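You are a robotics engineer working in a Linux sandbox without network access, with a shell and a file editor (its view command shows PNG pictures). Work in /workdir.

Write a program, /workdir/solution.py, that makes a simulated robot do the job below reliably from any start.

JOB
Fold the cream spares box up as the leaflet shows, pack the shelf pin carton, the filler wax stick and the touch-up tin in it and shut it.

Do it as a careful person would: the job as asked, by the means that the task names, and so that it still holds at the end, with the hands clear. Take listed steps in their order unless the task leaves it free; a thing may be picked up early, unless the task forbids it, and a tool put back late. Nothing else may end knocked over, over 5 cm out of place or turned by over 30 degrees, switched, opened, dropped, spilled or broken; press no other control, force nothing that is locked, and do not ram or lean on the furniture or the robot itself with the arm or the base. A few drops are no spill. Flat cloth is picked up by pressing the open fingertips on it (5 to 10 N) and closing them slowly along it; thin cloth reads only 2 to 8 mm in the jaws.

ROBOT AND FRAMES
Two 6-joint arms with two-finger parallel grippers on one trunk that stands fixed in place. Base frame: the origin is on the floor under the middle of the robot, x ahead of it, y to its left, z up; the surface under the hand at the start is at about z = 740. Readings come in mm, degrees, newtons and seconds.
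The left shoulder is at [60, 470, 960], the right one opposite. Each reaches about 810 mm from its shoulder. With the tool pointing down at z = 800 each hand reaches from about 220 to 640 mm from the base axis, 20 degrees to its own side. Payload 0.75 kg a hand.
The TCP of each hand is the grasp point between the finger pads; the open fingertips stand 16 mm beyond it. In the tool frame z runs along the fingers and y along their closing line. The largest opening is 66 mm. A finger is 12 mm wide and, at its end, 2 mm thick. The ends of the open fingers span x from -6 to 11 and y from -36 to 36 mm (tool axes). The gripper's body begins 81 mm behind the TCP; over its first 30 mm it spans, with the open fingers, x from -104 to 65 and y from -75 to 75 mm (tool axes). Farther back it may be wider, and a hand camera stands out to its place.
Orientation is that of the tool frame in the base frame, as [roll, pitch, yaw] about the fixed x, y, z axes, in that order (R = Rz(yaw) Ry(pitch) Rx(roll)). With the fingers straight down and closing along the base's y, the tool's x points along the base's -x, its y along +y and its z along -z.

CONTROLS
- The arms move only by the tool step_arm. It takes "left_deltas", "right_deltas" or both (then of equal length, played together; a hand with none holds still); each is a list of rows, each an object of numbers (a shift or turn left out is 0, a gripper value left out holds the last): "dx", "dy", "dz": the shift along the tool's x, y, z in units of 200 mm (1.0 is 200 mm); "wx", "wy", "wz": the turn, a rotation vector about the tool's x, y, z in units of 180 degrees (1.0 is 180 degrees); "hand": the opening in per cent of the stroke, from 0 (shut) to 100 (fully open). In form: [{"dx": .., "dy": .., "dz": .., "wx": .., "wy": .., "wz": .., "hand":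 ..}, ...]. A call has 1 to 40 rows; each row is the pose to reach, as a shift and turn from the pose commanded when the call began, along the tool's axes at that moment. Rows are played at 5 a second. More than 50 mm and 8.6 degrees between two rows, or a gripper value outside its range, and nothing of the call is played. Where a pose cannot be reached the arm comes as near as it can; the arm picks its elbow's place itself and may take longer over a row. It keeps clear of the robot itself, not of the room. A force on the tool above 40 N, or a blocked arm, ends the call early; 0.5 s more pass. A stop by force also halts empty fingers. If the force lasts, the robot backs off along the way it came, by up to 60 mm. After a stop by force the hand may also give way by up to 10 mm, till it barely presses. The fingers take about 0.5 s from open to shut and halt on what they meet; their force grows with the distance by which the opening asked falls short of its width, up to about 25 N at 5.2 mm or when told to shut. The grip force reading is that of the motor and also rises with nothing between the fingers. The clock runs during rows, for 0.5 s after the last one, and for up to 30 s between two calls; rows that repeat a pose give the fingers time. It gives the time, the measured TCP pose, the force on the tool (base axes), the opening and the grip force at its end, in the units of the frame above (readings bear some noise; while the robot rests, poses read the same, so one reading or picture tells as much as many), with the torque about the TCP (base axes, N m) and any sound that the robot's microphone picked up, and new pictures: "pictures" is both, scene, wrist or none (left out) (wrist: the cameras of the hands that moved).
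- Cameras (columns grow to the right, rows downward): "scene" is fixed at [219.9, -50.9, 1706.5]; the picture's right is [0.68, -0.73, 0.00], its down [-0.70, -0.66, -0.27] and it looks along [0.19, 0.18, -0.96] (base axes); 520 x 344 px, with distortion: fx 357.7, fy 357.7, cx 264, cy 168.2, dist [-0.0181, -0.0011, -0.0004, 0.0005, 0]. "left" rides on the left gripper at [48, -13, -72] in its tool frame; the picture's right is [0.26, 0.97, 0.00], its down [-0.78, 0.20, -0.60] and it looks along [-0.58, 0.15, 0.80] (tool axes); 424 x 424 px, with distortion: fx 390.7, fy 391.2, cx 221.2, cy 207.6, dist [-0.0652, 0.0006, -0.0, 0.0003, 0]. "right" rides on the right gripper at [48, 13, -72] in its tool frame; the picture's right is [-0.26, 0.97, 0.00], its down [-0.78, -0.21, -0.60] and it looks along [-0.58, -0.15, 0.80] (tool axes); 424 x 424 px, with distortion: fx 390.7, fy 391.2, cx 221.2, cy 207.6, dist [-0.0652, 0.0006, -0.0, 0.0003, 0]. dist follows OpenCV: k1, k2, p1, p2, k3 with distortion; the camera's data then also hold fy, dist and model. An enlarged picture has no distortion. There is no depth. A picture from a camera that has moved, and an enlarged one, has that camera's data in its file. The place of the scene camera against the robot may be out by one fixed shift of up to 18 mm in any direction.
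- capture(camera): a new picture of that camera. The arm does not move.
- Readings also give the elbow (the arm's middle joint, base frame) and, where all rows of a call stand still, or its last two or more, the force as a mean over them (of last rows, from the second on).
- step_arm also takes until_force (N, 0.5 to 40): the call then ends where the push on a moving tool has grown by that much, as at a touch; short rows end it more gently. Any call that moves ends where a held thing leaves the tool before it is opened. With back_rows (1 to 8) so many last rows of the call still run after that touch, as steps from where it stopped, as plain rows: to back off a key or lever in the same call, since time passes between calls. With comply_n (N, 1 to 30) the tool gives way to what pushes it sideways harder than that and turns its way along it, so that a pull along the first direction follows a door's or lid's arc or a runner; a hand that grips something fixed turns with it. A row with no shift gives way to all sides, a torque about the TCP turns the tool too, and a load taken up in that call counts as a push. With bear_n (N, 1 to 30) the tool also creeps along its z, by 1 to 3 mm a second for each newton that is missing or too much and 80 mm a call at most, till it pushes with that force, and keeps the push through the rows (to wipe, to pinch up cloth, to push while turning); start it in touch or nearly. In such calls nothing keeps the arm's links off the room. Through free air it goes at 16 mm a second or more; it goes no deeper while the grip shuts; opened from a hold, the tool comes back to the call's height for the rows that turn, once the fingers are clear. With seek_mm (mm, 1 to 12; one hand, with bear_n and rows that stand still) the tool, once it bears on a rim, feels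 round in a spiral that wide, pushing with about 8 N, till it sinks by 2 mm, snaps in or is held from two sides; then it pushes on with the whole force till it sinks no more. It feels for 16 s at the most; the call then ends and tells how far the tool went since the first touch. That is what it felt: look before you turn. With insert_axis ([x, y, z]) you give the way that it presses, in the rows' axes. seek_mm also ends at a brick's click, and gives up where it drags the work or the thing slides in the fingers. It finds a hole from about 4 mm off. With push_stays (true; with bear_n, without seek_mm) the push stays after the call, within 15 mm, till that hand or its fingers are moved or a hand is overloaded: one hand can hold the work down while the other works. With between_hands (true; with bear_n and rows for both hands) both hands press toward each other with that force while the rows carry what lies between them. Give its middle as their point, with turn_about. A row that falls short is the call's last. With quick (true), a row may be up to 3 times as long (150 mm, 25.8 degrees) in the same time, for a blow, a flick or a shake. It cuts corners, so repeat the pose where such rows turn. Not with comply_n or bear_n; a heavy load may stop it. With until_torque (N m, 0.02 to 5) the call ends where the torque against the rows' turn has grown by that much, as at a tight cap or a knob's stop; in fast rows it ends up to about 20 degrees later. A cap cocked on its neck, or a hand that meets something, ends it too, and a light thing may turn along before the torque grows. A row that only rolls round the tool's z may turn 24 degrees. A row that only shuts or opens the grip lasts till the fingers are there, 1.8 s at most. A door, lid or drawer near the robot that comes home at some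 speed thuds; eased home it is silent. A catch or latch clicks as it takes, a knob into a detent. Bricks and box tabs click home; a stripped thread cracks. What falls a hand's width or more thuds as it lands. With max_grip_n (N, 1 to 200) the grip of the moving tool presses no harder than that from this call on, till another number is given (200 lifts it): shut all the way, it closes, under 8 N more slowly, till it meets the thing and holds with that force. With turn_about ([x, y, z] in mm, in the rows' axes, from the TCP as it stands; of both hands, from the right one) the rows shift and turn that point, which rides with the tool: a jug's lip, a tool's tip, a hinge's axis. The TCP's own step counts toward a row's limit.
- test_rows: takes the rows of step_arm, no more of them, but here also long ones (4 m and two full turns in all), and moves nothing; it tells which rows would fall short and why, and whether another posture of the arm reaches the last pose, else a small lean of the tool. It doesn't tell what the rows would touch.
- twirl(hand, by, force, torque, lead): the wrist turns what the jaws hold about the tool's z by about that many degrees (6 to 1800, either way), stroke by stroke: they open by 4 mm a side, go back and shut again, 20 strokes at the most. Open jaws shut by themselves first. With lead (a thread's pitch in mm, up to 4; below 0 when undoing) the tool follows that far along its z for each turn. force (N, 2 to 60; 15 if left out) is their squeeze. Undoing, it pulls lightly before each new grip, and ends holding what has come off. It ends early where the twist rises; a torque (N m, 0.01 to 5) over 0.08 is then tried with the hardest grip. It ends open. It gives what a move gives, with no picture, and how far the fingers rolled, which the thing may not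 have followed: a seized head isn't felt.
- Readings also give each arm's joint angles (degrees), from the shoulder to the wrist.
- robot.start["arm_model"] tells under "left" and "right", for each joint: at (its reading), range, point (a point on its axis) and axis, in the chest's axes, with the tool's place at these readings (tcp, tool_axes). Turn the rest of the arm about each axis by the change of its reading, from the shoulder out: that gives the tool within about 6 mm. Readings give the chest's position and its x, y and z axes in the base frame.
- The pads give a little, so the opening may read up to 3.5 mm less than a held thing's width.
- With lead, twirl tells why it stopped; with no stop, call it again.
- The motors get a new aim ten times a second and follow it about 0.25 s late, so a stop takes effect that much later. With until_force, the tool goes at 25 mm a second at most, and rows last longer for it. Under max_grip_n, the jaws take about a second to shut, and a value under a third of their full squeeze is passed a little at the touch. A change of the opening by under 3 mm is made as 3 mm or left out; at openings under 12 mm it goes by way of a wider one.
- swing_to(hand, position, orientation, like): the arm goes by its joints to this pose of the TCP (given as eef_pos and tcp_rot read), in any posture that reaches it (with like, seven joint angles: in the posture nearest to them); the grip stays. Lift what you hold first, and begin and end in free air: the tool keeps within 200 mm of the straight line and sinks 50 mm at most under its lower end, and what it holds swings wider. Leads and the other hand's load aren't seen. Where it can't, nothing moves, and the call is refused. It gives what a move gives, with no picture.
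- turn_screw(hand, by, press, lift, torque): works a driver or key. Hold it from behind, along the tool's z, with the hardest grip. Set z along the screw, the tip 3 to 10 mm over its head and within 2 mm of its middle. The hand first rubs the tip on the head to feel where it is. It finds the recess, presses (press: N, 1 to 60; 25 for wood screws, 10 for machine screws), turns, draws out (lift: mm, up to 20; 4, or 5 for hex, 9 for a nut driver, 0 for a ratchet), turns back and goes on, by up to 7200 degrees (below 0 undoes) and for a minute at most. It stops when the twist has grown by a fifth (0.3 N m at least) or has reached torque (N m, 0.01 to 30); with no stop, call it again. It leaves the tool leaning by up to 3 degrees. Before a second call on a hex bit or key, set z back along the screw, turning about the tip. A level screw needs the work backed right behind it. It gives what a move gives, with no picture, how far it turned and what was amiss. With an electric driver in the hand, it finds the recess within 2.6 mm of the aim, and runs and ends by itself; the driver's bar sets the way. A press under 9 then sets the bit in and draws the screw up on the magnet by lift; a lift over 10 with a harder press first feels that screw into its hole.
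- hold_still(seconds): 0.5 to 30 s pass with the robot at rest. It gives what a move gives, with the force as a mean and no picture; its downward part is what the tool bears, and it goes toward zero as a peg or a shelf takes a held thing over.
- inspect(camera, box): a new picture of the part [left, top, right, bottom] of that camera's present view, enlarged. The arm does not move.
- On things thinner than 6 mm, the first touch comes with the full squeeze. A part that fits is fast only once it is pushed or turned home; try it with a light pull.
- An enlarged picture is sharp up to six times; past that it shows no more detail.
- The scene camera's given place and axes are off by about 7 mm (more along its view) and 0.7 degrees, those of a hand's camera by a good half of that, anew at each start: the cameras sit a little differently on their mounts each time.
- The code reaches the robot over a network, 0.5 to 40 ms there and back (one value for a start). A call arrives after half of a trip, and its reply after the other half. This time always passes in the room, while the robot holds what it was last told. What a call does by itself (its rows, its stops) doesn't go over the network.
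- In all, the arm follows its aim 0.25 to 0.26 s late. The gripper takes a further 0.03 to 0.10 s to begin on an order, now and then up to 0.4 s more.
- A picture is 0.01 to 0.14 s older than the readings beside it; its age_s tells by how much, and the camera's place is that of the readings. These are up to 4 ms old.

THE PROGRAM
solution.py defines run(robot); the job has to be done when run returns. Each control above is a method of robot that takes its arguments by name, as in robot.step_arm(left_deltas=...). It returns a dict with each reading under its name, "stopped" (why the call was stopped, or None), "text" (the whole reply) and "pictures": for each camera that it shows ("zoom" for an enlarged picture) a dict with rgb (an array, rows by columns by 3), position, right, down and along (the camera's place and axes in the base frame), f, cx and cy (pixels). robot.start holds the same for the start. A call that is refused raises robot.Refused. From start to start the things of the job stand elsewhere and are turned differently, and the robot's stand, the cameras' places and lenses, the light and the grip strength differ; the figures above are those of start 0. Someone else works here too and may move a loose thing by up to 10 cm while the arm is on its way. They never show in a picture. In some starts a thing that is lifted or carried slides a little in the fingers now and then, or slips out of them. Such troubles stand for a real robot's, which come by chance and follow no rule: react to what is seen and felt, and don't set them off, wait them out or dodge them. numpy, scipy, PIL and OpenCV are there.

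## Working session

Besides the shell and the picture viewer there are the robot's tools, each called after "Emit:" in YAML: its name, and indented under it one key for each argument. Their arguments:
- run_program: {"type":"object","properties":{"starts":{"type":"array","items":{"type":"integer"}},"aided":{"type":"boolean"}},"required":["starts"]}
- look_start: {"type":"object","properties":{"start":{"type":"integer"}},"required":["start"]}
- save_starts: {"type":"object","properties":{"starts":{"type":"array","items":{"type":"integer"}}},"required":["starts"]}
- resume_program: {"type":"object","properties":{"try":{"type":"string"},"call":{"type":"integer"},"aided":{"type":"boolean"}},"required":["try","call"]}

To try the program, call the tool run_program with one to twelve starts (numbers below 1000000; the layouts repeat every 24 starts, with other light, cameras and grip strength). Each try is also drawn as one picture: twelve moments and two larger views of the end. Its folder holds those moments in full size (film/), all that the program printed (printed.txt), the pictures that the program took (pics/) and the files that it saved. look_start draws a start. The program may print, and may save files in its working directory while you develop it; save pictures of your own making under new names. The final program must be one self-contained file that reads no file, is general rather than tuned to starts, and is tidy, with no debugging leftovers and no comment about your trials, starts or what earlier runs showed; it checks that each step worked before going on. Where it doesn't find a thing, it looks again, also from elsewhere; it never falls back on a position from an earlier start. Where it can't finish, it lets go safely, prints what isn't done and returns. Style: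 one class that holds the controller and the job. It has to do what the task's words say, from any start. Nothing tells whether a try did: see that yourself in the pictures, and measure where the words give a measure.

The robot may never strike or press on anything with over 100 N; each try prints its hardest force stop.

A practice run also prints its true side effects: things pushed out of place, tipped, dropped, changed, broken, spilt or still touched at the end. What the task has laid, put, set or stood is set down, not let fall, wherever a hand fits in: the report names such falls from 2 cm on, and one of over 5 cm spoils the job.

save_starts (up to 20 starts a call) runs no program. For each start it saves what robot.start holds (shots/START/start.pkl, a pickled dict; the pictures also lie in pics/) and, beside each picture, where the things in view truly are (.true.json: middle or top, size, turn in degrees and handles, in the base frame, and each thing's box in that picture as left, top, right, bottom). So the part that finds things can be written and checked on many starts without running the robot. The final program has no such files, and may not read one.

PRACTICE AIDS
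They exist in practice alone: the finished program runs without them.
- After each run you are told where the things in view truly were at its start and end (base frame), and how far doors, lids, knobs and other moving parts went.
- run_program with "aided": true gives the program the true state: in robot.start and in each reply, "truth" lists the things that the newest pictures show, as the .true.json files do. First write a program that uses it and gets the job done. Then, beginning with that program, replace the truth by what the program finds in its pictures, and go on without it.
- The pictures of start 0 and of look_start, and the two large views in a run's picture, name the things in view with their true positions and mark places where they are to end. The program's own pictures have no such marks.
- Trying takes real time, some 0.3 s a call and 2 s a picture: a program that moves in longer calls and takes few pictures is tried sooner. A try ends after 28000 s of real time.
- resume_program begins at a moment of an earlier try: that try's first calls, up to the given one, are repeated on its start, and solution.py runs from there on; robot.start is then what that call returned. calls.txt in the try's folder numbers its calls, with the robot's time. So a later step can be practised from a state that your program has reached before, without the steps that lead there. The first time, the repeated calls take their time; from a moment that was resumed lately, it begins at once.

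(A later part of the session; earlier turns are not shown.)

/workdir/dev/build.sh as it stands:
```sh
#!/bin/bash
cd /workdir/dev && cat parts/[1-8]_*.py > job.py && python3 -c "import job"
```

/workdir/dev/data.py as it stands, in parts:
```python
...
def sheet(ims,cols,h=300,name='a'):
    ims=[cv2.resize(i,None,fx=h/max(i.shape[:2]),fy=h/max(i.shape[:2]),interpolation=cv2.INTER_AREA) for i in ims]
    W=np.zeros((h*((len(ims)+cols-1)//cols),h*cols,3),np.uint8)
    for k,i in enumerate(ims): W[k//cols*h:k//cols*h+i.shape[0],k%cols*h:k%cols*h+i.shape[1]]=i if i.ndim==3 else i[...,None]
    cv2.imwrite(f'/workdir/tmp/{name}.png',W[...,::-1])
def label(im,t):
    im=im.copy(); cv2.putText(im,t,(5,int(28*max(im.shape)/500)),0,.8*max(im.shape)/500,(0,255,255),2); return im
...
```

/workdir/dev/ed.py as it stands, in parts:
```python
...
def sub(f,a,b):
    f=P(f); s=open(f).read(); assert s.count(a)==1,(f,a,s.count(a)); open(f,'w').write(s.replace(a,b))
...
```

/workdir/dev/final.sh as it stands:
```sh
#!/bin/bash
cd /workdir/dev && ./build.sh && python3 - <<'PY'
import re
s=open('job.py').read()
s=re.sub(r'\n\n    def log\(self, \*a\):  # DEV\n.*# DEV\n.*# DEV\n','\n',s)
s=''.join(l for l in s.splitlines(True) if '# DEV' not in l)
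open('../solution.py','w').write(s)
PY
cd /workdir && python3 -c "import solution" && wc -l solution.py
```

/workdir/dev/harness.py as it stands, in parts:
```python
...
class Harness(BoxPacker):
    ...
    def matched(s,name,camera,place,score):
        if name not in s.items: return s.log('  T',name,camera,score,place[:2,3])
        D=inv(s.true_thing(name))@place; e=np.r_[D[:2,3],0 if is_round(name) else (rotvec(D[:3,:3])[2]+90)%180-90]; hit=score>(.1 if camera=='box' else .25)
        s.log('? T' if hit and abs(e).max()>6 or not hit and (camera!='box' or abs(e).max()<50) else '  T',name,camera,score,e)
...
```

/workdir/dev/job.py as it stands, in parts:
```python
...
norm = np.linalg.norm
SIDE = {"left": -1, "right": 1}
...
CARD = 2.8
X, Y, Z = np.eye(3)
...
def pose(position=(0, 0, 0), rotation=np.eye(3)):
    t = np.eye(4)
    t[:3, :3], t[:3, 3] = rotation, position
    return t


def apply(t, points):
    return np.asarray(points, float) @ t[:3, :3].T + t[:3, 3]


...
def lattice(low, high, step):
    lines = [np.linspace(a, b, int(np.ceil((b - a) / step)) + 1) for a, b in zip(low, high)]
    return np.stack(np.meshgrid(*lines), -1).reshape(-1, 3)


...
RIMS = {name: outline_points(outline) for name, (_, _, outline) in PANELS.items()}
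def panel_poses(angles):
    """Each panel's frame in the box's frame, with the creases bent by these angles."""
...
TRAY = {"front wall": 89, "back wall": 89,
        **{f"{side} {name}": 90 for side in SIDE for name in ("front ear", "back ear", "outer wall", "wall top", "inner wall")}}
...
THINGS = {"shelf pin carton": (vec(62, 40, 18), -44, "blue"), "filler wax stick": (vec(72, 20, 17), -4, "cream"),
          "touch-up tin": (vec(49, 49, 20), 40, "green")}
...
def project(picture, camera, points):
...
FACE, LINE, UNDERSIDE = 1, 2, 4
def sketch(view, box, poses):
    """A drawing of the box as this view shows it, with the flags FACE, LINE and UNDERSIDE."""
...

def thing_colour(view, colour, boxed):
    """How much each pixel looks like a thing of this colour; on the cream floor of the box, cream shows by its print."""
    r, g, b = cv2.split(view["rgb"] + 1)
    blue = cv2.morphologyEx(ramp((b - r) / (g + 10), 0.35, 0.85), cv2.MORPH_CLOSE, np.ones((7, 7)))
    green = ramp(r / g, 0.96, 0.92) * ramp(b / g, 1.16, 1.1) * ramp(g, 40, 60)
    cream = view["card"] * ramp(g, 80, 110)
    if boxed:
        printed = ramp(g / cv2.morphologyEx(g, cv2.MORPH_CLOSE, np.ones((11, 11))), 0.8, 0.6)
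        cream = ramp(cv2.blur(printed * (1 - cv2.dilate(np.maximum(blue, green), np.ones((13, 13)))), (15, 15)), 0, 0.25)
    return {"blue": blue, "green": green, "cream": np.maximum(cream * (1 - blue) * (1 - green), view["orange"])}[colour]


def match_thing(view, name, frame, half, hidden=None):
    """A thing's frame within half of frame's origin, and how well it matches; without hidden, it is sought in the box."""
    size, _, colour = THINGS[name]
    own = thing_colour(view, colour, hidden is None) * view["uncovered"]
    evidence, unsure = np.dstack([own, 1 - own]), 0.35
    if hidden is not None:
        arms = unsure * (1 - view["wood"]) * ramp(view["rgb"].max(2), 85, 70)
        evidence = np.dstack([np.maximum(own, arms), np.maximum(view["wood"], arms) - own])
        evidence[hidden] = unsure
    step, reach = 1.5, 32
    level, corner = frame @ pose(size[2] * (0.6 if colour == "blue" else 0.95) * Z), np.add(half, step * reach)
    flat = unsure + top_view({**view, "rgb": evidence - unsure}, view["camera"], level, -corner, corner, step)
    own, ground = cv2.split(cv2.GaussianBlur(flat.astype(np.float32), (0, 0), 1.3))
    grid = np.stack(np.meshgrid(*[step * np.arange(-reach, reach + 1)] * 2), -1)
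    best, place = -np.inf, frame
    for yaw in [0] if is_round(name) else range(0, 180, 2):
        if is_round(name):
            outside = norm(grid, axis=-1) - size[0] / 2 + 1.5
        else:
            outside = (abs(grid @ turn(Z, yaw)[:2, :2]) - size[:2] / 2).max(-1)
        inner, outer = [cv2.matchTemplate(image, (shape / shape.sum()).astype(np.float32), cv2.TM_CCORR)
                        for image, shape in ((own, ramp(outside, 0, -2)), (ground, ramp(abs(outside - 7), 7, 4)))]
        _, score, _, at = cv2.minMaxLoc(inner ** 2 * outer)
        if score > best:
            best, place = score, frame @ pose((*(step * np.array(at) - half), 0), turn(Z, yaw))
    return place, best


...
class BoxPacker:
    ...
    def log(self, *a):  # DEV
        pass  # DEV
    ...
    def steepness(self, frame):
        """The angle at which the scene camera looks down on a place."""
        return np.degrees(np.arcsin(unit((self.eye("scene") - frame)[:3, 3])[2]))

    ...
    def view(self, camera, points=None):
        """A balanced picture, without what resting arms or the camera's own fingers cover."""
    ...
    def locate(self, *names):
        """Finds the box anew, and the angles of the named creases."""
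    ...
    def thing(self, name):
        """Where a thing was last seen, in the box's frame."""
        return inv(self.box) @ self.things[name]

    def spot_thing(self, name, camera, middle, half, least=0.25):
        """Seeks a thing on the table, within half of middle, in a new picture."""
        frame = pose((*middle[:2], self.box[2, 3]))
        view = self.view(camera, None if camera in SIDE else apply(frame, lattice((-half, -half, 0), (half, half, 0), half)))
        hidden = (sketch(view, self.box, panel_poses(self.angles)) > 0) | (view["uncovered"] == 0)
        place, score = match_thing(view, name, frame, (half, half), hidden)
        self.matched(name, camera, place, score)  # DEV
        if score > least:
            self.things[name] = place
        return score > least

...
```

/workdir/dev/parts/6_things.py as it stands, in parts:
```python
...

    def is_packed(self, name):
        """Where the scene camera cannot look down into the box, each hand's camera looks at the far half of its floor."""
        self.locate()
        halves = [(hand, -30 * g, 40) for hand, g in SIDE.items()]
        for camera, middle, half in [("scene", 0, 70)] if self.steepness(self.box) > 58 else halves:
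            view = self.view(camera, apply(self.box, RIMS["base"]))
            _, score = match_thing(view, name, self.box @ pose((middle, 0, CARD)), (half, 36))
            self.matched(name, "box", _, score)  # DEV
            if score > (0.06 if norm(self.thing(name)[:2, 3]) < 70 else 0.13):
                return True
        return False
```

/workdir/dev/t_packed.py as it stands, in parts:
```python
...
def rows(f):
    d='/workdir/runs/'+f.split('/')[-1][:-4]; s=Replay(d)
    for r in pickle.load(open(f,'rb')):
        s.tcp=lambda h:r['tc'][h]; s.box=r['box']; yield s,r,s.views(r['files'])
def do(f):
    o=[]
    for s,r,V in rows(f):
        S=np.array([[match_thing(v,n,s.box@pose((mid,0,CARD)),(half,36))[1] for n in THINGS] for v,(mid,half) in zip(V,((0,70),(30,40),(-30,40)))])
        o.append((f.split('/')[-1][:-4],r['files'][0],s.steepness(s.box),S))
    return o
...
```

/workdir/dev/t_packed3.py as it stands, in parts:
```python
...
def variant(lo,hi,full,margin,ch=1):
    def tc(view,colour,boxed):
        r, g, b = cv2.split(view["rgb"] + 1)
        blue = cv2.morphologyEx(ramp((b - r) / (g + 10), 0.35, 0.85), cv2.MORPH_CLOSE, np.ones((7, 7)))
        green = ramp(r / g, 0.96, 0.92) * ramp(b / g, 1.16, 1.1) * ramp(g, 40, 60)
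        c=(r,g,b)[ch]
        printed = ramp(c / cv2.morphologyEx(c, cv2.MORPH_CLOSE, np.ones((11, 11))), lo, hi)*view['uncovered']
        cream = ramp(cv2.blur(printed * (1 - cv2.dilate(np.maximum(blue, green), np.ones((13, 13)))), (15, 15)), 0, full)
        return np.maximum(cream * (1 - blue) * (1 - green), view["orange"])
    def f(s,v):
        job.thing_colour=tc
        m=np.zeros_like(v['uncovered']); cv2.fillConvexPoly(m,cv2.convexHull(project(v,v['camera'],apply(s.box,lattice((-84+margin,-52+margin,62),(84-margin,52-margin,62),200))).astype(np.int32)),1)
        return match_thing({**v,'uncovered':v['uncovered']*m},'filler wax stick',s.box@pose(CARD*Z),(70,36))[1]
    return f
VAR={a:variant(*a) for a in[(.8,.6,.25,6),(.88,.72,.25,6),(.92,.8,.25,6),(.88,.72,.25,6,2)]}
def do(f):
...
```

```bash
cd /workdir/dev; cat > t_packed4.py <<'E'
from t_packed3 import *
from data import sheet,label
ims=[]; fn=VAR[(.88,.72,.25,6)]
mt=job.match_thing
import t_packed3
def spy(v,*a):
    p,sc=mt(v,*a); own=job.thing_colour(v,'cream',True)*v['uncovered']
    im=v['rgb'].clip(0,255).astype(np.uint8).copy(); e=cv2.cvtColor((255*own).astype(np.uint8),cv2.COLOR_GRAY2RGB)
    q=cv2.convexHull(project(v,v['camera'],apply(p,lattice((-36,-10,16),(36,10,16),100))).astype(np.int32)); cv2.polylines(e,[q],True,(255,0,0),1)
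    p=project(v,v['camera'],apply(s.box,lattice((-100,-60,0),(100,60,62),200))); a,b=p.min(0).astype(int).clip(0),p.max(0).astype(int)
    c=lambda im:im[a[1]:b[1],a[0]:b[0]]
    ims.extend([label(c(im),f'{sc:.2f}'),c(e)]); return p,sc
t_packed3.match_thing=spy
for d,n in (('102_start36023',845),('079_start283',785),('060_start244',747),('082_start2418',821),('104_start48000',840)):
    for s,r,V in rows(f'/workdir/tmp/pk/{d}.pkl'):
        if f'/{n}_' in r['files'][0]:
            for v in V: fn(s,v)
sheet(ims,6,200)
E
python t_packed4.py
```

```text
(no output)
```

View /workdir/tmp/a.png

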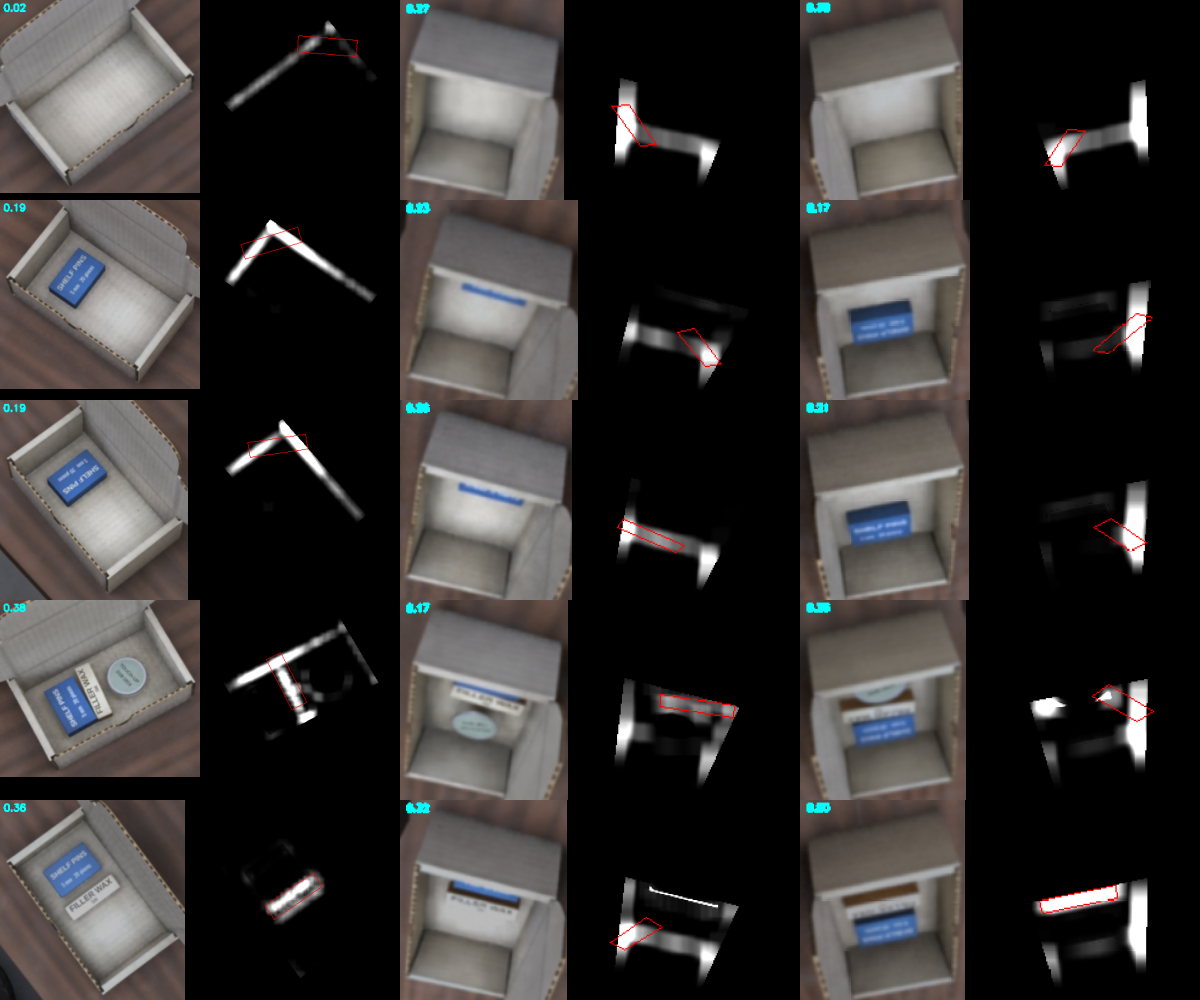

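```bash
cd /workdir/dev; python - <<'E'
s=open('t_packed3.py').read()
s=s.replace("*view['uncovered']\n","*view['plain']\n")
a=s.index("        m=np.zeros_like"); b=s.index("    return f\n")
s=s[:a]+'''        m=cv2.dilate(sketch(v,s.box,panel_poses(TRAY))&LINE,np.ones((margin,margin)))==0
        return match_thing({**v,'plain':m},'filler wax stick',s.box@pose(CARD*Z),(70,36))[1]
'''+s[b:]
s=s.replace("[(.8,.6,.25,6),(.88,.72,.25,6),(.92,.8,.25,6),(.88,.72,.25,6,2)]","[(.86,.7,.25,9),(.88,.72,.25,7),(.88,.72,.25,11),(.9,.76,.25,11)]")
open('t_packed3.py','w').write(s)
E
OMP_NUM_THREADS=1 timeout 570 python t_packed3.py
```

```text
(0.86, 0.7, 0.25, 9)
   scene True 158 med 0.52 0.26@2416:740 0.27@48000:1065 0.27@48000:1140 0.27@48000:840 0.27@48000:915 0.27@48000:990
   scene False 102 med 0.0 0.01@9100:755 0.0@9101:664 0.0@71047:727 0.0@71047:721 0.0@610:748 0.0@5010:776
   hands True 169 med 0.46 0.08@36017:837 0.11@2422:838 0.12@1204:814 0.12@23400:778 0.14@240:764 0.14@2418:821
   hands False 110 med 0.0 0.02@48000:731 0.02@48000:720 0.01@606:740 0.01@48001:771 0.01@477308:756 0.01@36013:765
   all True 158 med 0.6 0.32@36011:853 0.35@2415:819 0.35@2418:821 0.35@36017:837 0.38@252:828 0.38@610:811
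   all False 102 med 0.0 0.02@48000:731 0.02@48000:720 0.01@9100:755 0.01@48001:771 0.01@477308:756 0.01@36013:765
(0.88, 0.72, 0.25, 7)
   scene True 158 med 0.55 0.29@2416:740 0.36@36011:853 0.36@48000:1065 0.36@48000:1140 0.36@48000:840 0.36@48000:915
   scene False 102 med 0.0 0.03@9100:755 0.02@283:779 0.02@247:705 0.02@247:699 0.02@244:747 0.02@2421:770
   hands True 169 med 0.58 0.1@36017:837 0.12@2422:838 0.14@23400:778 0.15@1204:814 0.15@240:764 0.15@260:790
   hands False 110 med 0.01 0.03@283:785 0.03@283:779 0.02@48009:754 0.02@48001:771 0.02@48000:731 0.02@48000:720
   all True 158 med 0.65 0.36@36011:853 0.38@36017:837 0.39@2418:821 0.4@2416:740 0.4@252:828 0.41@610:811
   all False 102 med 0.01 0.03@9100:755 0.03@283:785 0.03@283:779 0.02@48009:754 0.02@48001:771 0.02@48000:731
(0.88, 0.72, 0.25, 11)
   scene True 158 med 0.55 0.29@2416:740 0.36@36011:853 0.36@48000:1065 0.36@48000:1140 0.36@48000:840 0.36@48000:915
   scene False 102 med 0.0 0.0@9101:664 0.0@9100:755 0.0@71047:727 0.0@71047:721 0.0@610:748 0.0@5010:776
   hands True 169 med 0.4 0.1@2422:838 0.1@36017:837 0.12@23400:778 0.12@36017:760 0.13@2418:821 0.13@260:790
   hands False 110 med 0.0 0.02@48000:720 0.01@606:747 0.01@606:740 0.01@48000:731 0.01@477309:755 0.01@477308:756
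   all True 158 med 0.57 0.36@36011:853 0.39@2418:821 0.39@36017:837 0.4@252:828 0.41@2416:740 0.41@610:811
   all False 102 med 0.0 0.02@48000:720 0.01@48000:731 0.01@477309:755 0.01@477308:756 0.01@36013:765 0.01@36013:759
(0.9, 0.76, 0.25, 11)
   scene True 158 med 0.6 0.34@2416:740 0.42@252:828 0.42@36011:853 0.43@36017:837 0.44@610:811 0.45@2418:821
   scene False 102 med 0.0 0.01@247:699 0.01@1200:702 0.0@9101:664 0.0@9100:755 0.0@71047:727 0.0@71047:721
   hands True 169 med 0.43 0.11@2422:838 0.12@23400:778 0.12@36017:760 0.14@240:764 0.14@2418:821 0.14@286:795
   hands False 110 med 0.0 0.02@48000:731 0.02@48000:720 0.02@2409:749 0.01@606:747 0.01@606:740 0.01@48009:754
   all True 158 med 0.61 0.42@36011:853 0.43@36017:837 0.45@2418:821 0.45@248:821 0.45@48006:795 0.45@610:811
   all False 102 med 0.0 0.02@48000:731 0.02@48000:720 0.02@2409:749 0.01@48009:754 0.01@48001:771 0.01@477309:755
```

```bash
cd /workdir/dev; cp -r parts parts_104; python - <<'E'
from ed import sub,cut
sub('3_pictures','def thing_colour(view, colour, boxed):','def thing_colour(view, colour, drawing, boxed):')
sub('3_pictures','''np.ones((11, 11))), 0.8, 0.6)
''','''np.ones((11, 11))), 0.88, 0.72)
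        printed[cv2.dilate(drawing & LINE, np.ones((9, 9))) > 0] = 0
''')
sub('3_pictures','''def match_thing(view, name, frame, half, hidden=None):
    """A thing's frame within half of frame's origin, and how well it matches; without hidden, it is sought in the box."""
    size, _, colour = THINGS[name]
    own = thing_colour(view, colour, hidden is None) * view["uncovered"]
    evidence, unsure = np.dstack([own, 1 - own]), 0.35
    if hidden is not None:
''','''def match_thing(view, name, frame, half, drawing, boxed):
    """A thing's frame within half of frame's origin, inside or outside the box in the drawing, and how well it matches."""
    size, _, colour = THINGS[name]
    own = thing_colour(view, colour, drawing, boxed) * view["uncovered"]
    evidence, unsure = np.dstack([own, 1 - own]), 0 if boxed else 0.35
    if not boxed:
''')
sub('3_pictures','evidence[hidden] = unsure','evidence[(drawing > 0) | (view["uncovered"] == 0)] = unsure')
sub('5_sight','''        hidden = (sketch(view, self.box, panel_poses(self.angles)) > 0) | (view["uncovered"] == 0)
        place, score = match_thing(view, name, frame, (half, half), hidden)
''','''        place, score = match_thing(view, name, frame, (half, half), sketch(view, self.box, panel_poses(self.angles)), False)
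''')
s=open('parts/6_things.py').read()
s=s[:s.index('    def is_packed')]+'''    def is_packed(self, name):
        """Seeks a thing on the box's floor with each camera that can look down on it."""
        self.locate()
        for camera in ["scene", *SIDE] if self.steepness(self.box) > 58 else SIDE:
            view = self.view(camera, None if camera in SIDE else apply(self.box, RIMS["base"]))
            drawing = sketch(view, self.box, panel_poses(self.angles))
            _, score = match_thing(view, name, self.box @ pose(CARD * Z), (70, 36), drawing, True)
            self.matched(name, "box", _, score)  # DEV
            if score > (0.08 if norm(self.thing(name)[:2, 3]) < 70 else 0.15):
                return True
        return False

'''
open('parts/6_things.py','w').write(s)
s=open('t_packed.py').read()
s=s.replace("match_thing(v,n,s.box@pose((mid,0,CARD)),(half,36))","match_thing(v,n,s.box@pose(CARD*Z),(70,36),sketch(v,s.box,panel_poses(TRAY)),True)").replace("*X[:7]","*[f'{a}@{b}' for a,b in X[:5]]")
open('t_packed.py','w').write(s)
E
./build.sh; OMP_NUM_THREADS=1 timeout 570 python t_packed.py
```

```text
shelf  scene True 246 med 0.712 0.453@1200:766 0.458@1200:735 0.466@1200:702 0.489@48000:1065 0.489@48000:1140
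shelf  scene False 14 med 0.0 0.0@48009:728 0.0@36023:845 0.0@36023:819 0.0@36023:792 0.0@36023:766
shelf  hands True 263 med 0.754 0.599@1214:736 0.601@48000:720 0.603@1214:730 0.609@48000:731 0.626@48000:1065
shelf  hands False 16 med 0.0 0.0@606:713 0.0@48009:728 0.0@36023:845 0.0@36023:819 0.0@36023:792
filler scene True 158 med 0.55 0.291@2416:740 0.357@48000:990 0.359@48000:1140 0.36@48000:840 0.36@48000:915
filler scene False 102 med 0.0 0.009@9100:755 0.008@247:699 0.007@244:747 0.007@23402:749 0.007@1200:702
filler hands True 169 med 0.465 0.101@36017:837 0.114@2422:838 0.126@23400:778 0.138@1204:814 0.14@260:790
filler hands False 110 med 0.004 0.018@48000:731 0.017@48000:720 0.017@283:785 0.017@283:779 0.014@2423:725
touch- scene True 73 med 0.803 0.697@283:844 0.705@1200:766 0.709@1214:821 0.729@281:755 0.731@242:804
touch- scene False 187 med 0.0 0.001@281:724 0.001@281:692 0.0@9101:696 0.0@9101:664 0.0@9100:788
touch- hands True 77 med 0.831 0.688@477309:819 0.709@1214:821 0.709@247:789 0.742@1200:766 0.774@283:844
touch- hands False 202 med 0.0 0.024@273:766 0.017@1207:739 0.016@36013:791 0.01@1212:798 0.009@36014:811
```

```bash
cd /workdir/dev; python - <<'E'
import re,glob,collections,numpy as np
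F=collections.defaultdict(list)
for f in glob.glob('/workdir/runs/*/log.txt'):
    if int(f.split('/')[-2][:3])<57: continue
    for l in open(f):
        m=re.match(r'\[\d+ \d+s\]  \. (\S+)',l)
        if m:
            for h,v in re.findall(r' ([lr]) \[[^\]]*\] e \[[^\]]*\] F \[([^\]]*)\]',l):
                F[m[1]+' '+h].append(np.linalg.norm(list(map(float,v.split()))))
for k,v in sorted(F.items(),key=lambda kv:-max(kv[1]))[:22]: print(k,len(v),np.percentile(v,[50,90,100]).round())
E
```

```text
crease_front_wall/press r 198 [13. 26. 31.]
crease_side/raise_flap/pry l 299 [ 7. 25. 30.]
crease_side/raise_flap/pry r 304 [10. 24. 30.]
crease_front_wall/raise_flap/pry r 132 [25. 27. 29.]
fold_side/crease_side/press l 117 [14. 25. 29.]
crease_back_wall/press l 102 [15. 24. 28.]
crease_back_ear/raise_flap/pry l 304 [10. 24. 28.]
crease_back_ear/raise_flap/pry r 299 [10. 24. 28.]
crease_back_ear/press l 99 [15. 24. 27.]
fold_side/seat_side/press l 99 [12. 24. 27.]
fold_side/crease_side/press r 99 [14. 23. 27.]
crease_front_ear/press l 99 [14. 24. 27.]
crease_front_ear/press r 102 [13. 24. 27.]
crease_back_ear/press r 102 [14. 24. 27.]
drag_blank r 146 [ 8. 21. 26.]
fold_side/crease_side/sweep r 136 [ 4.  9. 26.]
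lower_lid/press r 93 [12. 22. 26.]
fold_side/seat_side/press r 99 [12. 24. 25.]
seat_side/press r 12 [12. 25. 25.]
drag_blank l 146 [ 9. 19. 24.]
drag_blank/press r 219 [14. 19. 24.]
crease_front_wall/sweep l 132 [ 7. 19. 23.]
```

```bash
cd /workdir; cat > solution.py <<'E'
def run(robot):
    def show(t,r): print(t,r.get('stopped'),*[(k,r[k]) for k in('left_force','right_force','left_eef_pos','right_eef_pos','right_gripper_width')])
    show('start',robot.start)
    show('hold',robot.hold_still(seconds=0.5))
    for c in('scene','left','right'): robot.capture(camera=c)
    for w in (15,30,45):
        show(w,robot.step_arm(right_deltas=[{'hand':w}]))
    for c in('left','right'): robot.capture(camera=c)
E
```

```text
(no output)
```

Emit:
resume_program:
  try: "104_start48008"
  call: 332

```text
start 48008: the program ran to its end; ended at 465 s after 9 calls; force stops 1, the hardest at 40 N; side effects: none; picture: runs/105_start48008/film.png
truly, at the start (base frame, mm): cream spares box middle [316.0, 17.0, 741.0], turned -114.0 degrees; shelf pin carton middle [359.0, 287.0, 749.0], turned -52.0 degrees; cream spares box inside top [320.0, 15.0, 743.0], turned -114.0 degrees; filler wax stick middle [232.0, 305.0, 748.0], turned -169.0 degrees; touch-up tin middle [399.0, -236.0, 750.0], turned -118.0 degrees; cream spares box left inner wall middle [395.0, 191.0, 741.0], turned to 0.0 degrees (shut 90.0, open 0.0); cream spares box left wall top middle [382.0, 161.0, 741.0], turned to 0.0 degrees (shut 90.0, open 0.0); cream spares box left outer wall middle [368.0, 130.0, 741.0], turned to -0.0 degrees (shut 90.0, open 0.0); cream spares box right outer wall middle [265.0, -96.0, 741.0], turned to -0.0 degrees (shut 90.0, open 0.0); cream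 spares box left front ear middle [288.0, 155.0, 741.0], turned to -0.0 degrees (shut 90.0, open 0.0); cream spares box right wall top middle [251.0, -127.0, 741.0], turned to 0.0 degrees (shut 90.0, open 0.0); cream spares box right back ear middle [345.0, -121.0, 741.0], turned to 0.0 degrees (shut 90.0, open 0.0); cream spares box right front ear middle [194.0, -52.0, 741.0], turned to -0.0 degrees (shut 90.0, open 0.0); cream spares box right inner wall middle [238.0, -157.0, 741.0], turned to 0.0 degrees (shut 90.0, open 0.0); cream spares box left back ear middle [439.0, 86.0, 741.0], turned to 0.0 degrees (shut 90.0, open 0.0); cream spares box back wall middle [394.0, -18.0, 741.0], turned to -0.0 degrees (shut 90.0, open 0.0)
truly, at the end (base frame, mm): cream spares box middle [302.0, 1.0, 741.0], turned -92.0 degrees; shelf pin carton middle [407.0, 344.0, 749.0], turned 69.0 degrees; cream spares box inside top [306.0, 1.0, 743.0], turned -92.0 degrees; filler wax stick middle [232.0, 305.0, 748.0], turned -169.0 degrees; touch-up tin middle [415.0, -338.0, 750.0], turned 52.0 degrees; cream spares box right back ear middle [363.0, -91.0, 778.0], turned to 90.2 degrees (shut 90.0, open 0.0); cream spares box left back ear middle [370.0, 83.0, 777.0], turned to 102.7 degrees (shut 90.0, open 0.0); cream spares box left outer wall middle [307.0, 125.0, 742.0], turned to 0.6 degrees (shut 90.0, open 0.0); cream spares box right outer wall middle [298.0, -123.0, 742.0], turned to 0.1 degrees (shut 90.0, open 0.0); cream spares box back wall middle [381.0, -2.0, 759.0], turned to 35.0 degrees (shut 90.0, open 0.0); cream spares box right lid wing middle [446.0, -109.0, 807.0], turned to 0.0 degrees (shut 90.0, open 0.0); cream spares box front wall middle [218.0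, 4.0, 742.0], turned to 0.0 degrees (shut 90.0, open 0.0); cream spares box right wall top middle [297.0, -157.0, 742.0], turned to -0.1 degrees (shut 90.0, open 0.0); cream spares box left front ear middle [223.0, 117.0, 742.0], turned to 0.6 degrees (shut 90.0, open 0.0); cream spares box lid middle [449.0, -4.0, 807.0], turned to -0.0 degrees (shut 90.0, open 0.0); cream spares box right inner wall middle [296.0, -190.0, 742.0], turned to -0.0 degrees (shut 90.0, open 0.0)
truly, parts that move: cream spares box left inner wall turns from 90 (shut) to 0 (open) degrees: 0 at the start, 0 to 0 on the way, -0 at the end; cream spares box left wall top turns from 90 (shut) to 0 (open) degrees: 0 at the start, 0 to 0 on the way, -0 at the end; cream spares box left outer wall turns from 90 (shut) to 0 (open) degrees: -0 at the start, -0 to 0.7 on the way, 0.6 at the end; cream spares box right outer wall turns from 90 (shut) to 0 (open) degrees: -0 at the start, -0 to 0.1 on the way, 0.1 at the end; cream spares box left front ear turns from 90 (shut) to 0 (open) degrees: -0 at the start, -0 to 0.6 on the way, 0.6 at the end; cream spares box right wall top turns from 90 (shut) to 0 (open) degrees: 0 at the start, -0.1 to 0 on the way, -0.1 at the end; cream spares box right back ear turns from 90 (shut) to 0 (open) degrees: 0 at the start, -0.1 to 172 on the way, 90.2 at the end; cream spares box right front ear turns from 90 (shut) to 0 (open) degrees: -0 at the start, -0 to -0 on the way, 0 at the end
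start None ('left_force', [-2.4, 2.7, 20.3]) ('right_force', [-6.0, -6.5, -3.0]) ('left_eef_pos', [314.4, 55.5, 761.1]) ('right_eef_pos', [349.3, -85.7, 799.6]) ('right_gripper_width', 2.0)
hold None ('left_force', [-1.9, 2.8, 20.0]) ('right_force', [-4.9, -5.5, -3.5]) ('left_eef_pos', [314.4, 55.5, 761.1]) ('right_eef_pos', [349.7, -85.6, 799.7]) ('right_gripper_width', 2.0)
15 stopped in row 1 (left hand): the force on the tool passed its limit at 40 N (the readings are from after the stop); the commanded pose is now the measured one ('left_force', [0.5, -0.5, -0.6]) ('right_force', [2.4, 3.6, -0.6]) ('left_eef_pos', [314.8, 55.1, 761.5]) ('right_eef_pos', [352.5, -85.1, 800.6]) ('right_gripper_width', 9.9)
30 None ('left_force', [-1.1, -0.7, -0.9]) ('right_force', [1.5, 0.9, 0.1]) ('left_eef_pos', [314.7, 55.1, 761.5]) ('right_eef_pos', [352.7, -85.3, 800.6]) ('right_gripper_width', 19.7)
45 None ('left_force', [0.6, -0.7, 0.1]) ('right_force', [2.0, 2.8, -0.5]) ('left_eef_pos', [314.7, 55.1, 761.5]) ('right_eef_pos', [352.7, -85.2, 800.7]) ('right_gripper_width', 29.9)
```

```bash
cd /workdir; dev/final.sh; python - <<'E'
import glob,cv2,numpy as np
fs=sorted(glob.glob('runs/105_start48008/pics/*.png')); print(fs)
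fs=[f for f in fs if '/000_' not in f]
ims=[cv2.imread(f) for f in fs]
ims=[cv2.resize(i[60:290,130:390] if i.shape[1]==520 else i[::-1,::-1],(300,300),interpolation=cv2.INTER_CUBIC) for i in ims]
cv2.imwrite('tmp/a.png',(255*(np.hstack(ims)/255)**.7).astype(np.uint8))
E
```

```text
1615 solution.py
['runs/105_start48008/pics/377_scene.png', 'runs/105_start48008/pics/378_left.png', 'runs/105_start48008/pics/379_right.png', 'runs/105_start48008/pics/383_left.png', 'runs/105_start48008/pics/384_right.png']
```

View /workdir/tmp/a.png

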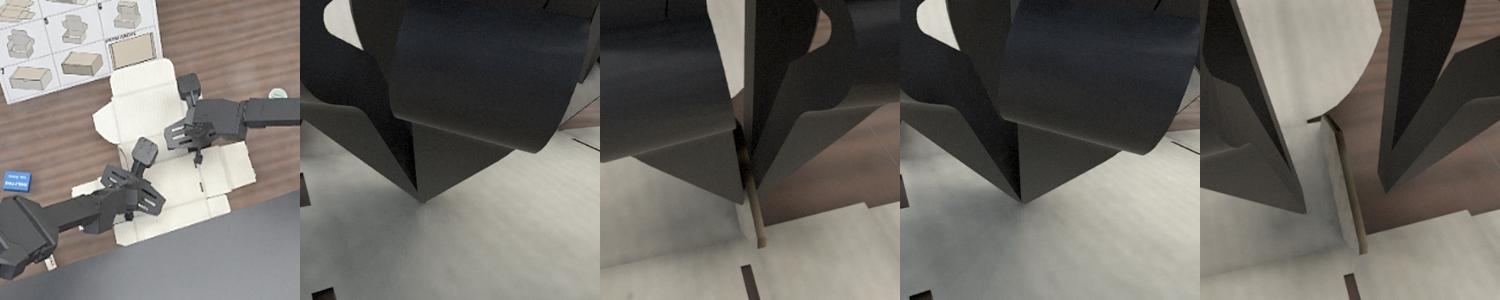

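```bash
cd /workdir; dev/final.sh; cp solution.py dev/final_106.py
```

```text
1615 solution.py
```

Emit:
run_program:
  starts: [48000,48011,48012,48013,48014,48015,48016,48017,48018,48019,48020,48021]

```text
start 48000: the program ran to its end; ended at 1346 s after 914 calls; force stops 0; side effects: none; picture: runs/106_start48000/film.png
truly, at the start (base frame, mm): cream spares box middle [347.0, 104.0, 741.0], turned -108.0 degrees; shelf pin carton middle [426.0, 428.0, 749.0], turned -161.0 degrees; cream spares box inside top [351.0, 103.0, 743.0], turned -108.0 degrees; filler wax stick middle [529.0, 356.0, 748.0], turned -90.0 degrees; touch-up tin middle [528.0, -197.0, 750.0], turned 102.0 degrees; cream spares box right outer wall middle [309.0, -14.0, 741.0], turned to -0.0 degrees (shut 90.0, open 0.0); cream spares box right front ear middle [233.0, 21.0, 741.0], turned to -0.0 degrees (shut 90.0, open 0.0); cream spares box right wall top middle [299.0, -46.0, 741.0], turned to 0.0 degrees (shut 90.0, open 0.0); cream spares box right inner wall middle [289.0, -78.0, 741.0], turned to 0.0 degrees (shut 90.0, open 0.0); cream spares box right back ear middle [392.0, -29.0, 741.0], turned to 0.0 degrees (shut 90.0, open 0.0); cream spares box front wall middle [267.0, 130.0, 741.0], turned to 0.0 degrees (shut 90.0, open 0.0); cream spares box left inner wall middle [405.0, 286.0, 741.0], turned to 0.0 degrees (shut 90.0, open 0.0); cream spares box left wall top middle [395.0, 255.0, 741.0], turned to 0.0 degrees (shut 90.0, open 0.0); cream spares box left front ear middle [302.0, 238.0, 741.0], turned to -0.0 degrees (shut 90.0, open 0.0); cream spares box left outer wall middle [384.0, 222.0, 741.0], turned to -0.0 degrees (shut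 90.0, open 0.0); cream spares box back wall middle [428.0, 79.0, 741.0], turned to -0.0 degrees (shut 90.0, open 0.0)
truly, at the end (base frame, mm): cream spares box left wall top middle [352.0, 90.0, 803.0], turned to 86.9 degrees (shut 90.0, open 0.0); cream spares box right wall top middle [342.0, -90.0, 803.0], turned to 89.9 degrees (shut 90.0, open 0.0); cream spares box left outer wall middle [352.0, 93.0, 772.0], turned to 89.6 degrees (shut 90.0, open 0.0); cream spares box left inner wall middle [352.0, 86.0, 773.0], turned to 92.4 degrees (shut 90.0, open 0.0); cream spares box left lid wing middle [353.0, 82.0, 778.0], turned to 90.6 degrees (shut 90.0, open 0.0); cream spares box left front ear middle [322.0, 92.0, 771.0], turned to 89.5 degrees (shut 90.0, open 0.0); cream spares box right outer wall middle [342.0, -93.0, 772.0], turned to 89.6 degrees (shut 90.0, open 0.0); cream spares box right inner wall middle [343.0, -86.0, 773.0], turned to 89.4 degrees (shut 90.0, open 0.0); cream spares box right lid wing middle [344.0, -81.0, 778.0], turned to 91.8 degrees (shut 90.0, open 0.0); cream spares box right front ear middle [312.0, -88.0, 771.0], turned to 90.0 degrees (shut 90.0, open 0.0); cream spares box lid middle [348.0, 0.0, 800.0], turned to 91.5 degrees (shut 90.0, open 0.0); cream spares box back wall middle [401.0, -3.0, 772.0], turned to 91.0 degrees (shut 90.0, open 0.0); cream spares box front wall middle [293.0, 3.0, 772.0], turned to 89.4 degrees (shut 90.0, open 0.0); cream spares box tuck flap middle [296.0, 3.0, 771.0], turned to 88.1 degrees (shut 90.0, open 0.0)
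truly, parts that move: cream spares box right outer wall turns from 90 (shut) to 0 (open) degrees: -0 at the start, -0 to 90.5 on the way, 89.6 at the end; cream spares box right front ear turns from 90 (shut) to 0 (open) degrees: -0 at the start, -24.8 to 165.1 on the way, 90 at the end; cream spares box right wall top turns from 90 (shut) to 0 (open) degrees: 0 at the start, 0 to 98 on the way, 89.9 at the end; cream spares box right inner wall turns from 90 (shut) to 0 (open) degrees: 0 at the start, 0 to 108.7 on the way, 89.4 at the end; cream spares box right back ear turns from 90 (shut) to 0 (open) degrees: 0 at the start, -0.1 to 172 on the way, 90 at the end; cream spares box front wall turns from 90 (shut) to 0 (open) degrees: 0 at the start, 0 to 145.3 on the way, 89.4 at the end; cream spares box left inner wall turns from 90 (shut) to 0 (open) degrees: 0 at the start, 0 to 109.9 on the way, 92.4 at the end; cream spares box left wall top turns from 90 (shut) to 0 (open) degrees: 0 at the start, 0 to 93.9 on the way, 86.9 at the end
The box is folded, packed and shut.

start 48011: the program ran to its end; ended at 1337 s after 930 calls; force stops 0; side effects: none; picture: runs/106_start48011/film.png
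truly, at the start (base frame, mm): cream spares box middle [324.0, -60.0, 741.0], turned -121.0 degrees; shelf pin carton middle [341.0, 224.0, 749.0], turned 48.0 degrees; cream spares box inside top [327.0, -62.0, 743.0], turned -121.0 degrees; filler wax stick middle [536.0, 196.0, 748.0], turned -148.0 degrees; touch-up tin middle [240.0, -386.0, 750.0], turned -81.0 degrees; cream spares box right back ear middle [337.0, -200.0, 741.0], turned to 0.0 degrees (shut 90.0, open 0.0); cream spares box back wall middle [396.0, -103.0, 741.0], turned to -0.0 degrees (shut 90.0, open 0.0); cream spares box right lid wing middle [414.0, -236.0, 741.0], turned to 0.0 degrees (shut 90.0, open 0.0); cream spares box lid middle [468.0, -146.0, 741.0], turned to -0.0 degrees (shut 90.0, open 0.0); cream spares box right outer wall middle [260.0, -166.0, 741.0], turned to -0.0 degrees (shut 90.0, open 0.0); cream spares box right wall top middle [243.0, -195.0, 741.0], turned to 0.0 degrees (shut 90.0, open 0.0); cream spares box tuck flap middle [536.0, -186.0, 741.0], turned to -0.0 degrees (shut 90.0, open 0.0); cream spares box right inner wall middle [226.0, -224.0, 741.0], turned to 0.0 degrees (shut 90.0, open 0.0); cream spares box left back ear middle [453.0, -5.0, 741.0], turned to 0.0 degrees (shut 90.0, open 0.0); cream spares box left lid wing middle [521.0, -56.0, 741.0], turned to 0.0 degrees (shut 90.0, open 0.0); cream spares box left front ear middle [311.0, 80.0, 741.0], turned to -0.0 degrees (shut 90.0, open 0.0)
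truly, at the end (base frame, mm): cream spares box left wall top middle [349.0, 89.0, 803.0], turned to 87.4 degrees (shut 90.0, open 0.0); cream spares box right wall top middle [346.0, -91.0, 803.0], turned to 87.9 degrees (shut 90.0, open 0.0); cream spares box left outer wall middle [349.0, 93.0, 772.0], turned to 89.6 degrees (shut 90.0, open 0.0); cream spares box right outer wall middle [346.0, -94.0, 772.0], turned to 89.6 degrees (shut 90.0, open 0.0); cream spares box left lid wing middle [350.0, 82.0, 778.0], turned to 89.0 degrees (shut 90.0, open 0.0); cream spares box left inner wall middle [349.0, 86.0, 773.0], turned to 91.9 degrees (shut 90.0, open 0.0); cream spares box right inner wall middle [346.0, -87.0, 773.0], turned to 91.4 degrees (shut 90.0, open 0.0); cream spares box right lid wing middle [347.0, -82.0, 778.0], turned to 91.5 degrees (shut 90.0, open 0.0); cream spares box lid middle [348.0, -1.0, 800.0], turned to 91.5 degrees (shut 90.0, open 0.0); cream spares box back wall middle [401.0, -2.0, 772.0], turned to 91.1 degrees (shut 90.0, open 0.0); cream spares box tuck flap middle [296.0, 0.0, 771.0], turned to 88.1 degrees (shut 90.0, open 0.0); cream spares box front wall middle [293.0, 0.0, 772.0], turned to 89.4 degrees (shut 90.0, open 0.0); leaflet middle [688.0, -92.0, 873.0], turned -93.0 degrees
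truly, parts that move: cream spares box right back ear turns from 90 (shut) to 0 (open) degrees: 0 at the start, -0.1 to 172 on the way, 90.1 at the end; cream spares box back wall turns from 90 (shut) to 0 (open) degrees: -0 at the start, -0 to 91.1 on the way, 91.1 at the end; cream spares box right lid wing turns from 90 (shut) to 0 (open) degrees: 0 at the start, 0 to 154.3 on the way, 91.5 at the end; cream spares box lid turns from 90 (shut) to 0 (open) degrees: -0 at the start, -1.4 to 91.5 on the way, 91.5 at the end; cream spares box right outer wall turns from 90 (shut) to 0 (open) degrees: -0 at the start, -0 to 90.5 on the way, 89.6 at the end; cream spares box right wall top turns from 90 (shut) to 0 (open) degrees: 0 at the start, 0 to 98.3 on the way, 87.9 at the end; cream spares box tuck flap turns from 90 (shut) to 0 (open) degrees: -0 at the start, -0 to 117.4 on the way, 88.1 at the end; cream spares box right inner wall turns from 90 (shut) to 0 (open) degrees: 0 at the start, 0 to 108.6 on the way, 91.4 at the end
The box is folded, packed and shut.

start 48012: the program ran to its end; ended at 1396 s after 960 calls; force stops 0; side effects: none; picture: runs/106_start48012/film.png
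truly, at the start (base frame, mm): cream spares box middle [302.0, 36.0, 741.0], turned -113.0 degrees; shelf pin carton middle [554.0, 196.0, 749.0], turned 137.0 degrees; cream spares box inside top [306.0, 34.0, 743.0], turned -113.0 degrees; filler wax stick middle [236.0, 247.0, 748.0], turned -5.0 degrees; touch-up tin middle [301.0, -234.0, 750.0], turned 160.0 degrees; cream spares box right outer wall middle [253.0, -78.0, 741.0], turned to -0.0 degrees (shut 90.0, open 0.0); cream spares box right back ear middle [333.0, -101.0, 741.0], turned to 0.0 degrees (shut 90.0, open 0.0); cream spares box right wall top middle [240.0, -109.0, 741.0], turned to 0.0 degrees (shut 90.0, open 0.0); cream spares box right inner wall middle [226.0, -139.0, 741.0], turned to 0.0 degrees (shut 90.0, open 0.0); cream spares box right front ear middle [181.0, -35.0, 741.0], turned to -0.0 degrees (shut 90.0, open 0.0); cream spares box back wall middle [380.0, 3.0, 741.0], turned to -0.0 degrees (shut 90.0, open 0.0); cream spares box front wall middle [225.0, 69.0, 741.0], turned to 0.0 degrees (shut 90.0, open 0.0); cream spares box right lid wing middle [415.0, -126.0, 741.0], turned to 0.0 degrees (shut 90.0, open 0.0); cream spares box lid middle [456.0, -30.0, 741.0], turned to -0.0 degrees (shut 90.0, open 0.0); cream spares box left inner wall middle [378.0, 212.0, 741.0], turned to 0.0 degrees (shut 90.0, open 0.0); cream spares box left wall top middle [365.0, 181.0, 741.0], turned to 0.0 degrees (shut 90.0, open 0.0)
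truly, at the end (base frame, mm): cream spares box left wall top middle [351.0, 98.0, 803.0], turned to 87.0 degrees (shut 90.0, open 0.0); cream spares box right wall top middle [345.0, -83.0, 803.0], turned to 87.0 degrees (shut 90.0, open 0.0); cream spares box left outer wall middle [351.0, 101.0, 772.0], turned to 89.6 degrees (shut 90.0, open 0.0); cream spares box left inner wall middle [351.0, 94.0, 773.0], turned to 92.3 degrees (shut 90.0, open 0.0); cream spares box left lid wing middle [352.0, 89.0, 778.0], turned to 91.5 degrees (shut 90.0, open 0.0); cream spares box left front ear middle [320.0, 98.0, 771.0], turned to 89.5 degrees (shut 90.0, open 0.0); cream spares box right outer wall middle [345.0, -86.0, 772.0], turned to 89.6 degrees (shut 90.0, open 0.0); cream spares box right inner wall middle [345.0, -79.0, 773.0], turned to 92.3 degrees (shut 90.0, open 0.0); cream spares box right lid wing middle [347.0, -74.0, 778.0], turned to 92.3 degrees (shut 90.0, open 0.0); cream spares box right front ear middle [315.0, -82.0, 771.0], turned to 90.0 degrees (shut 90.0, open 0.0); cream spares box lid middle [348.0, 7.0, 800.0], turned to 91.5 degrees (shut 90.0, open 0.0); cream spares box back wall middle [401.0, 6.0, 772.0], turned to 91.1 degrees (shut 90.0, open 0.0); cream spares box front wall middle [294.0, 9.0, 772.0], turned to 89.3 degrees (shut 90.0, open 0.0); cream spares box tuck flap middle [297.0, 9.0, 771.0], turned to 88.1 degrees (shut 90.0, open 0.0)
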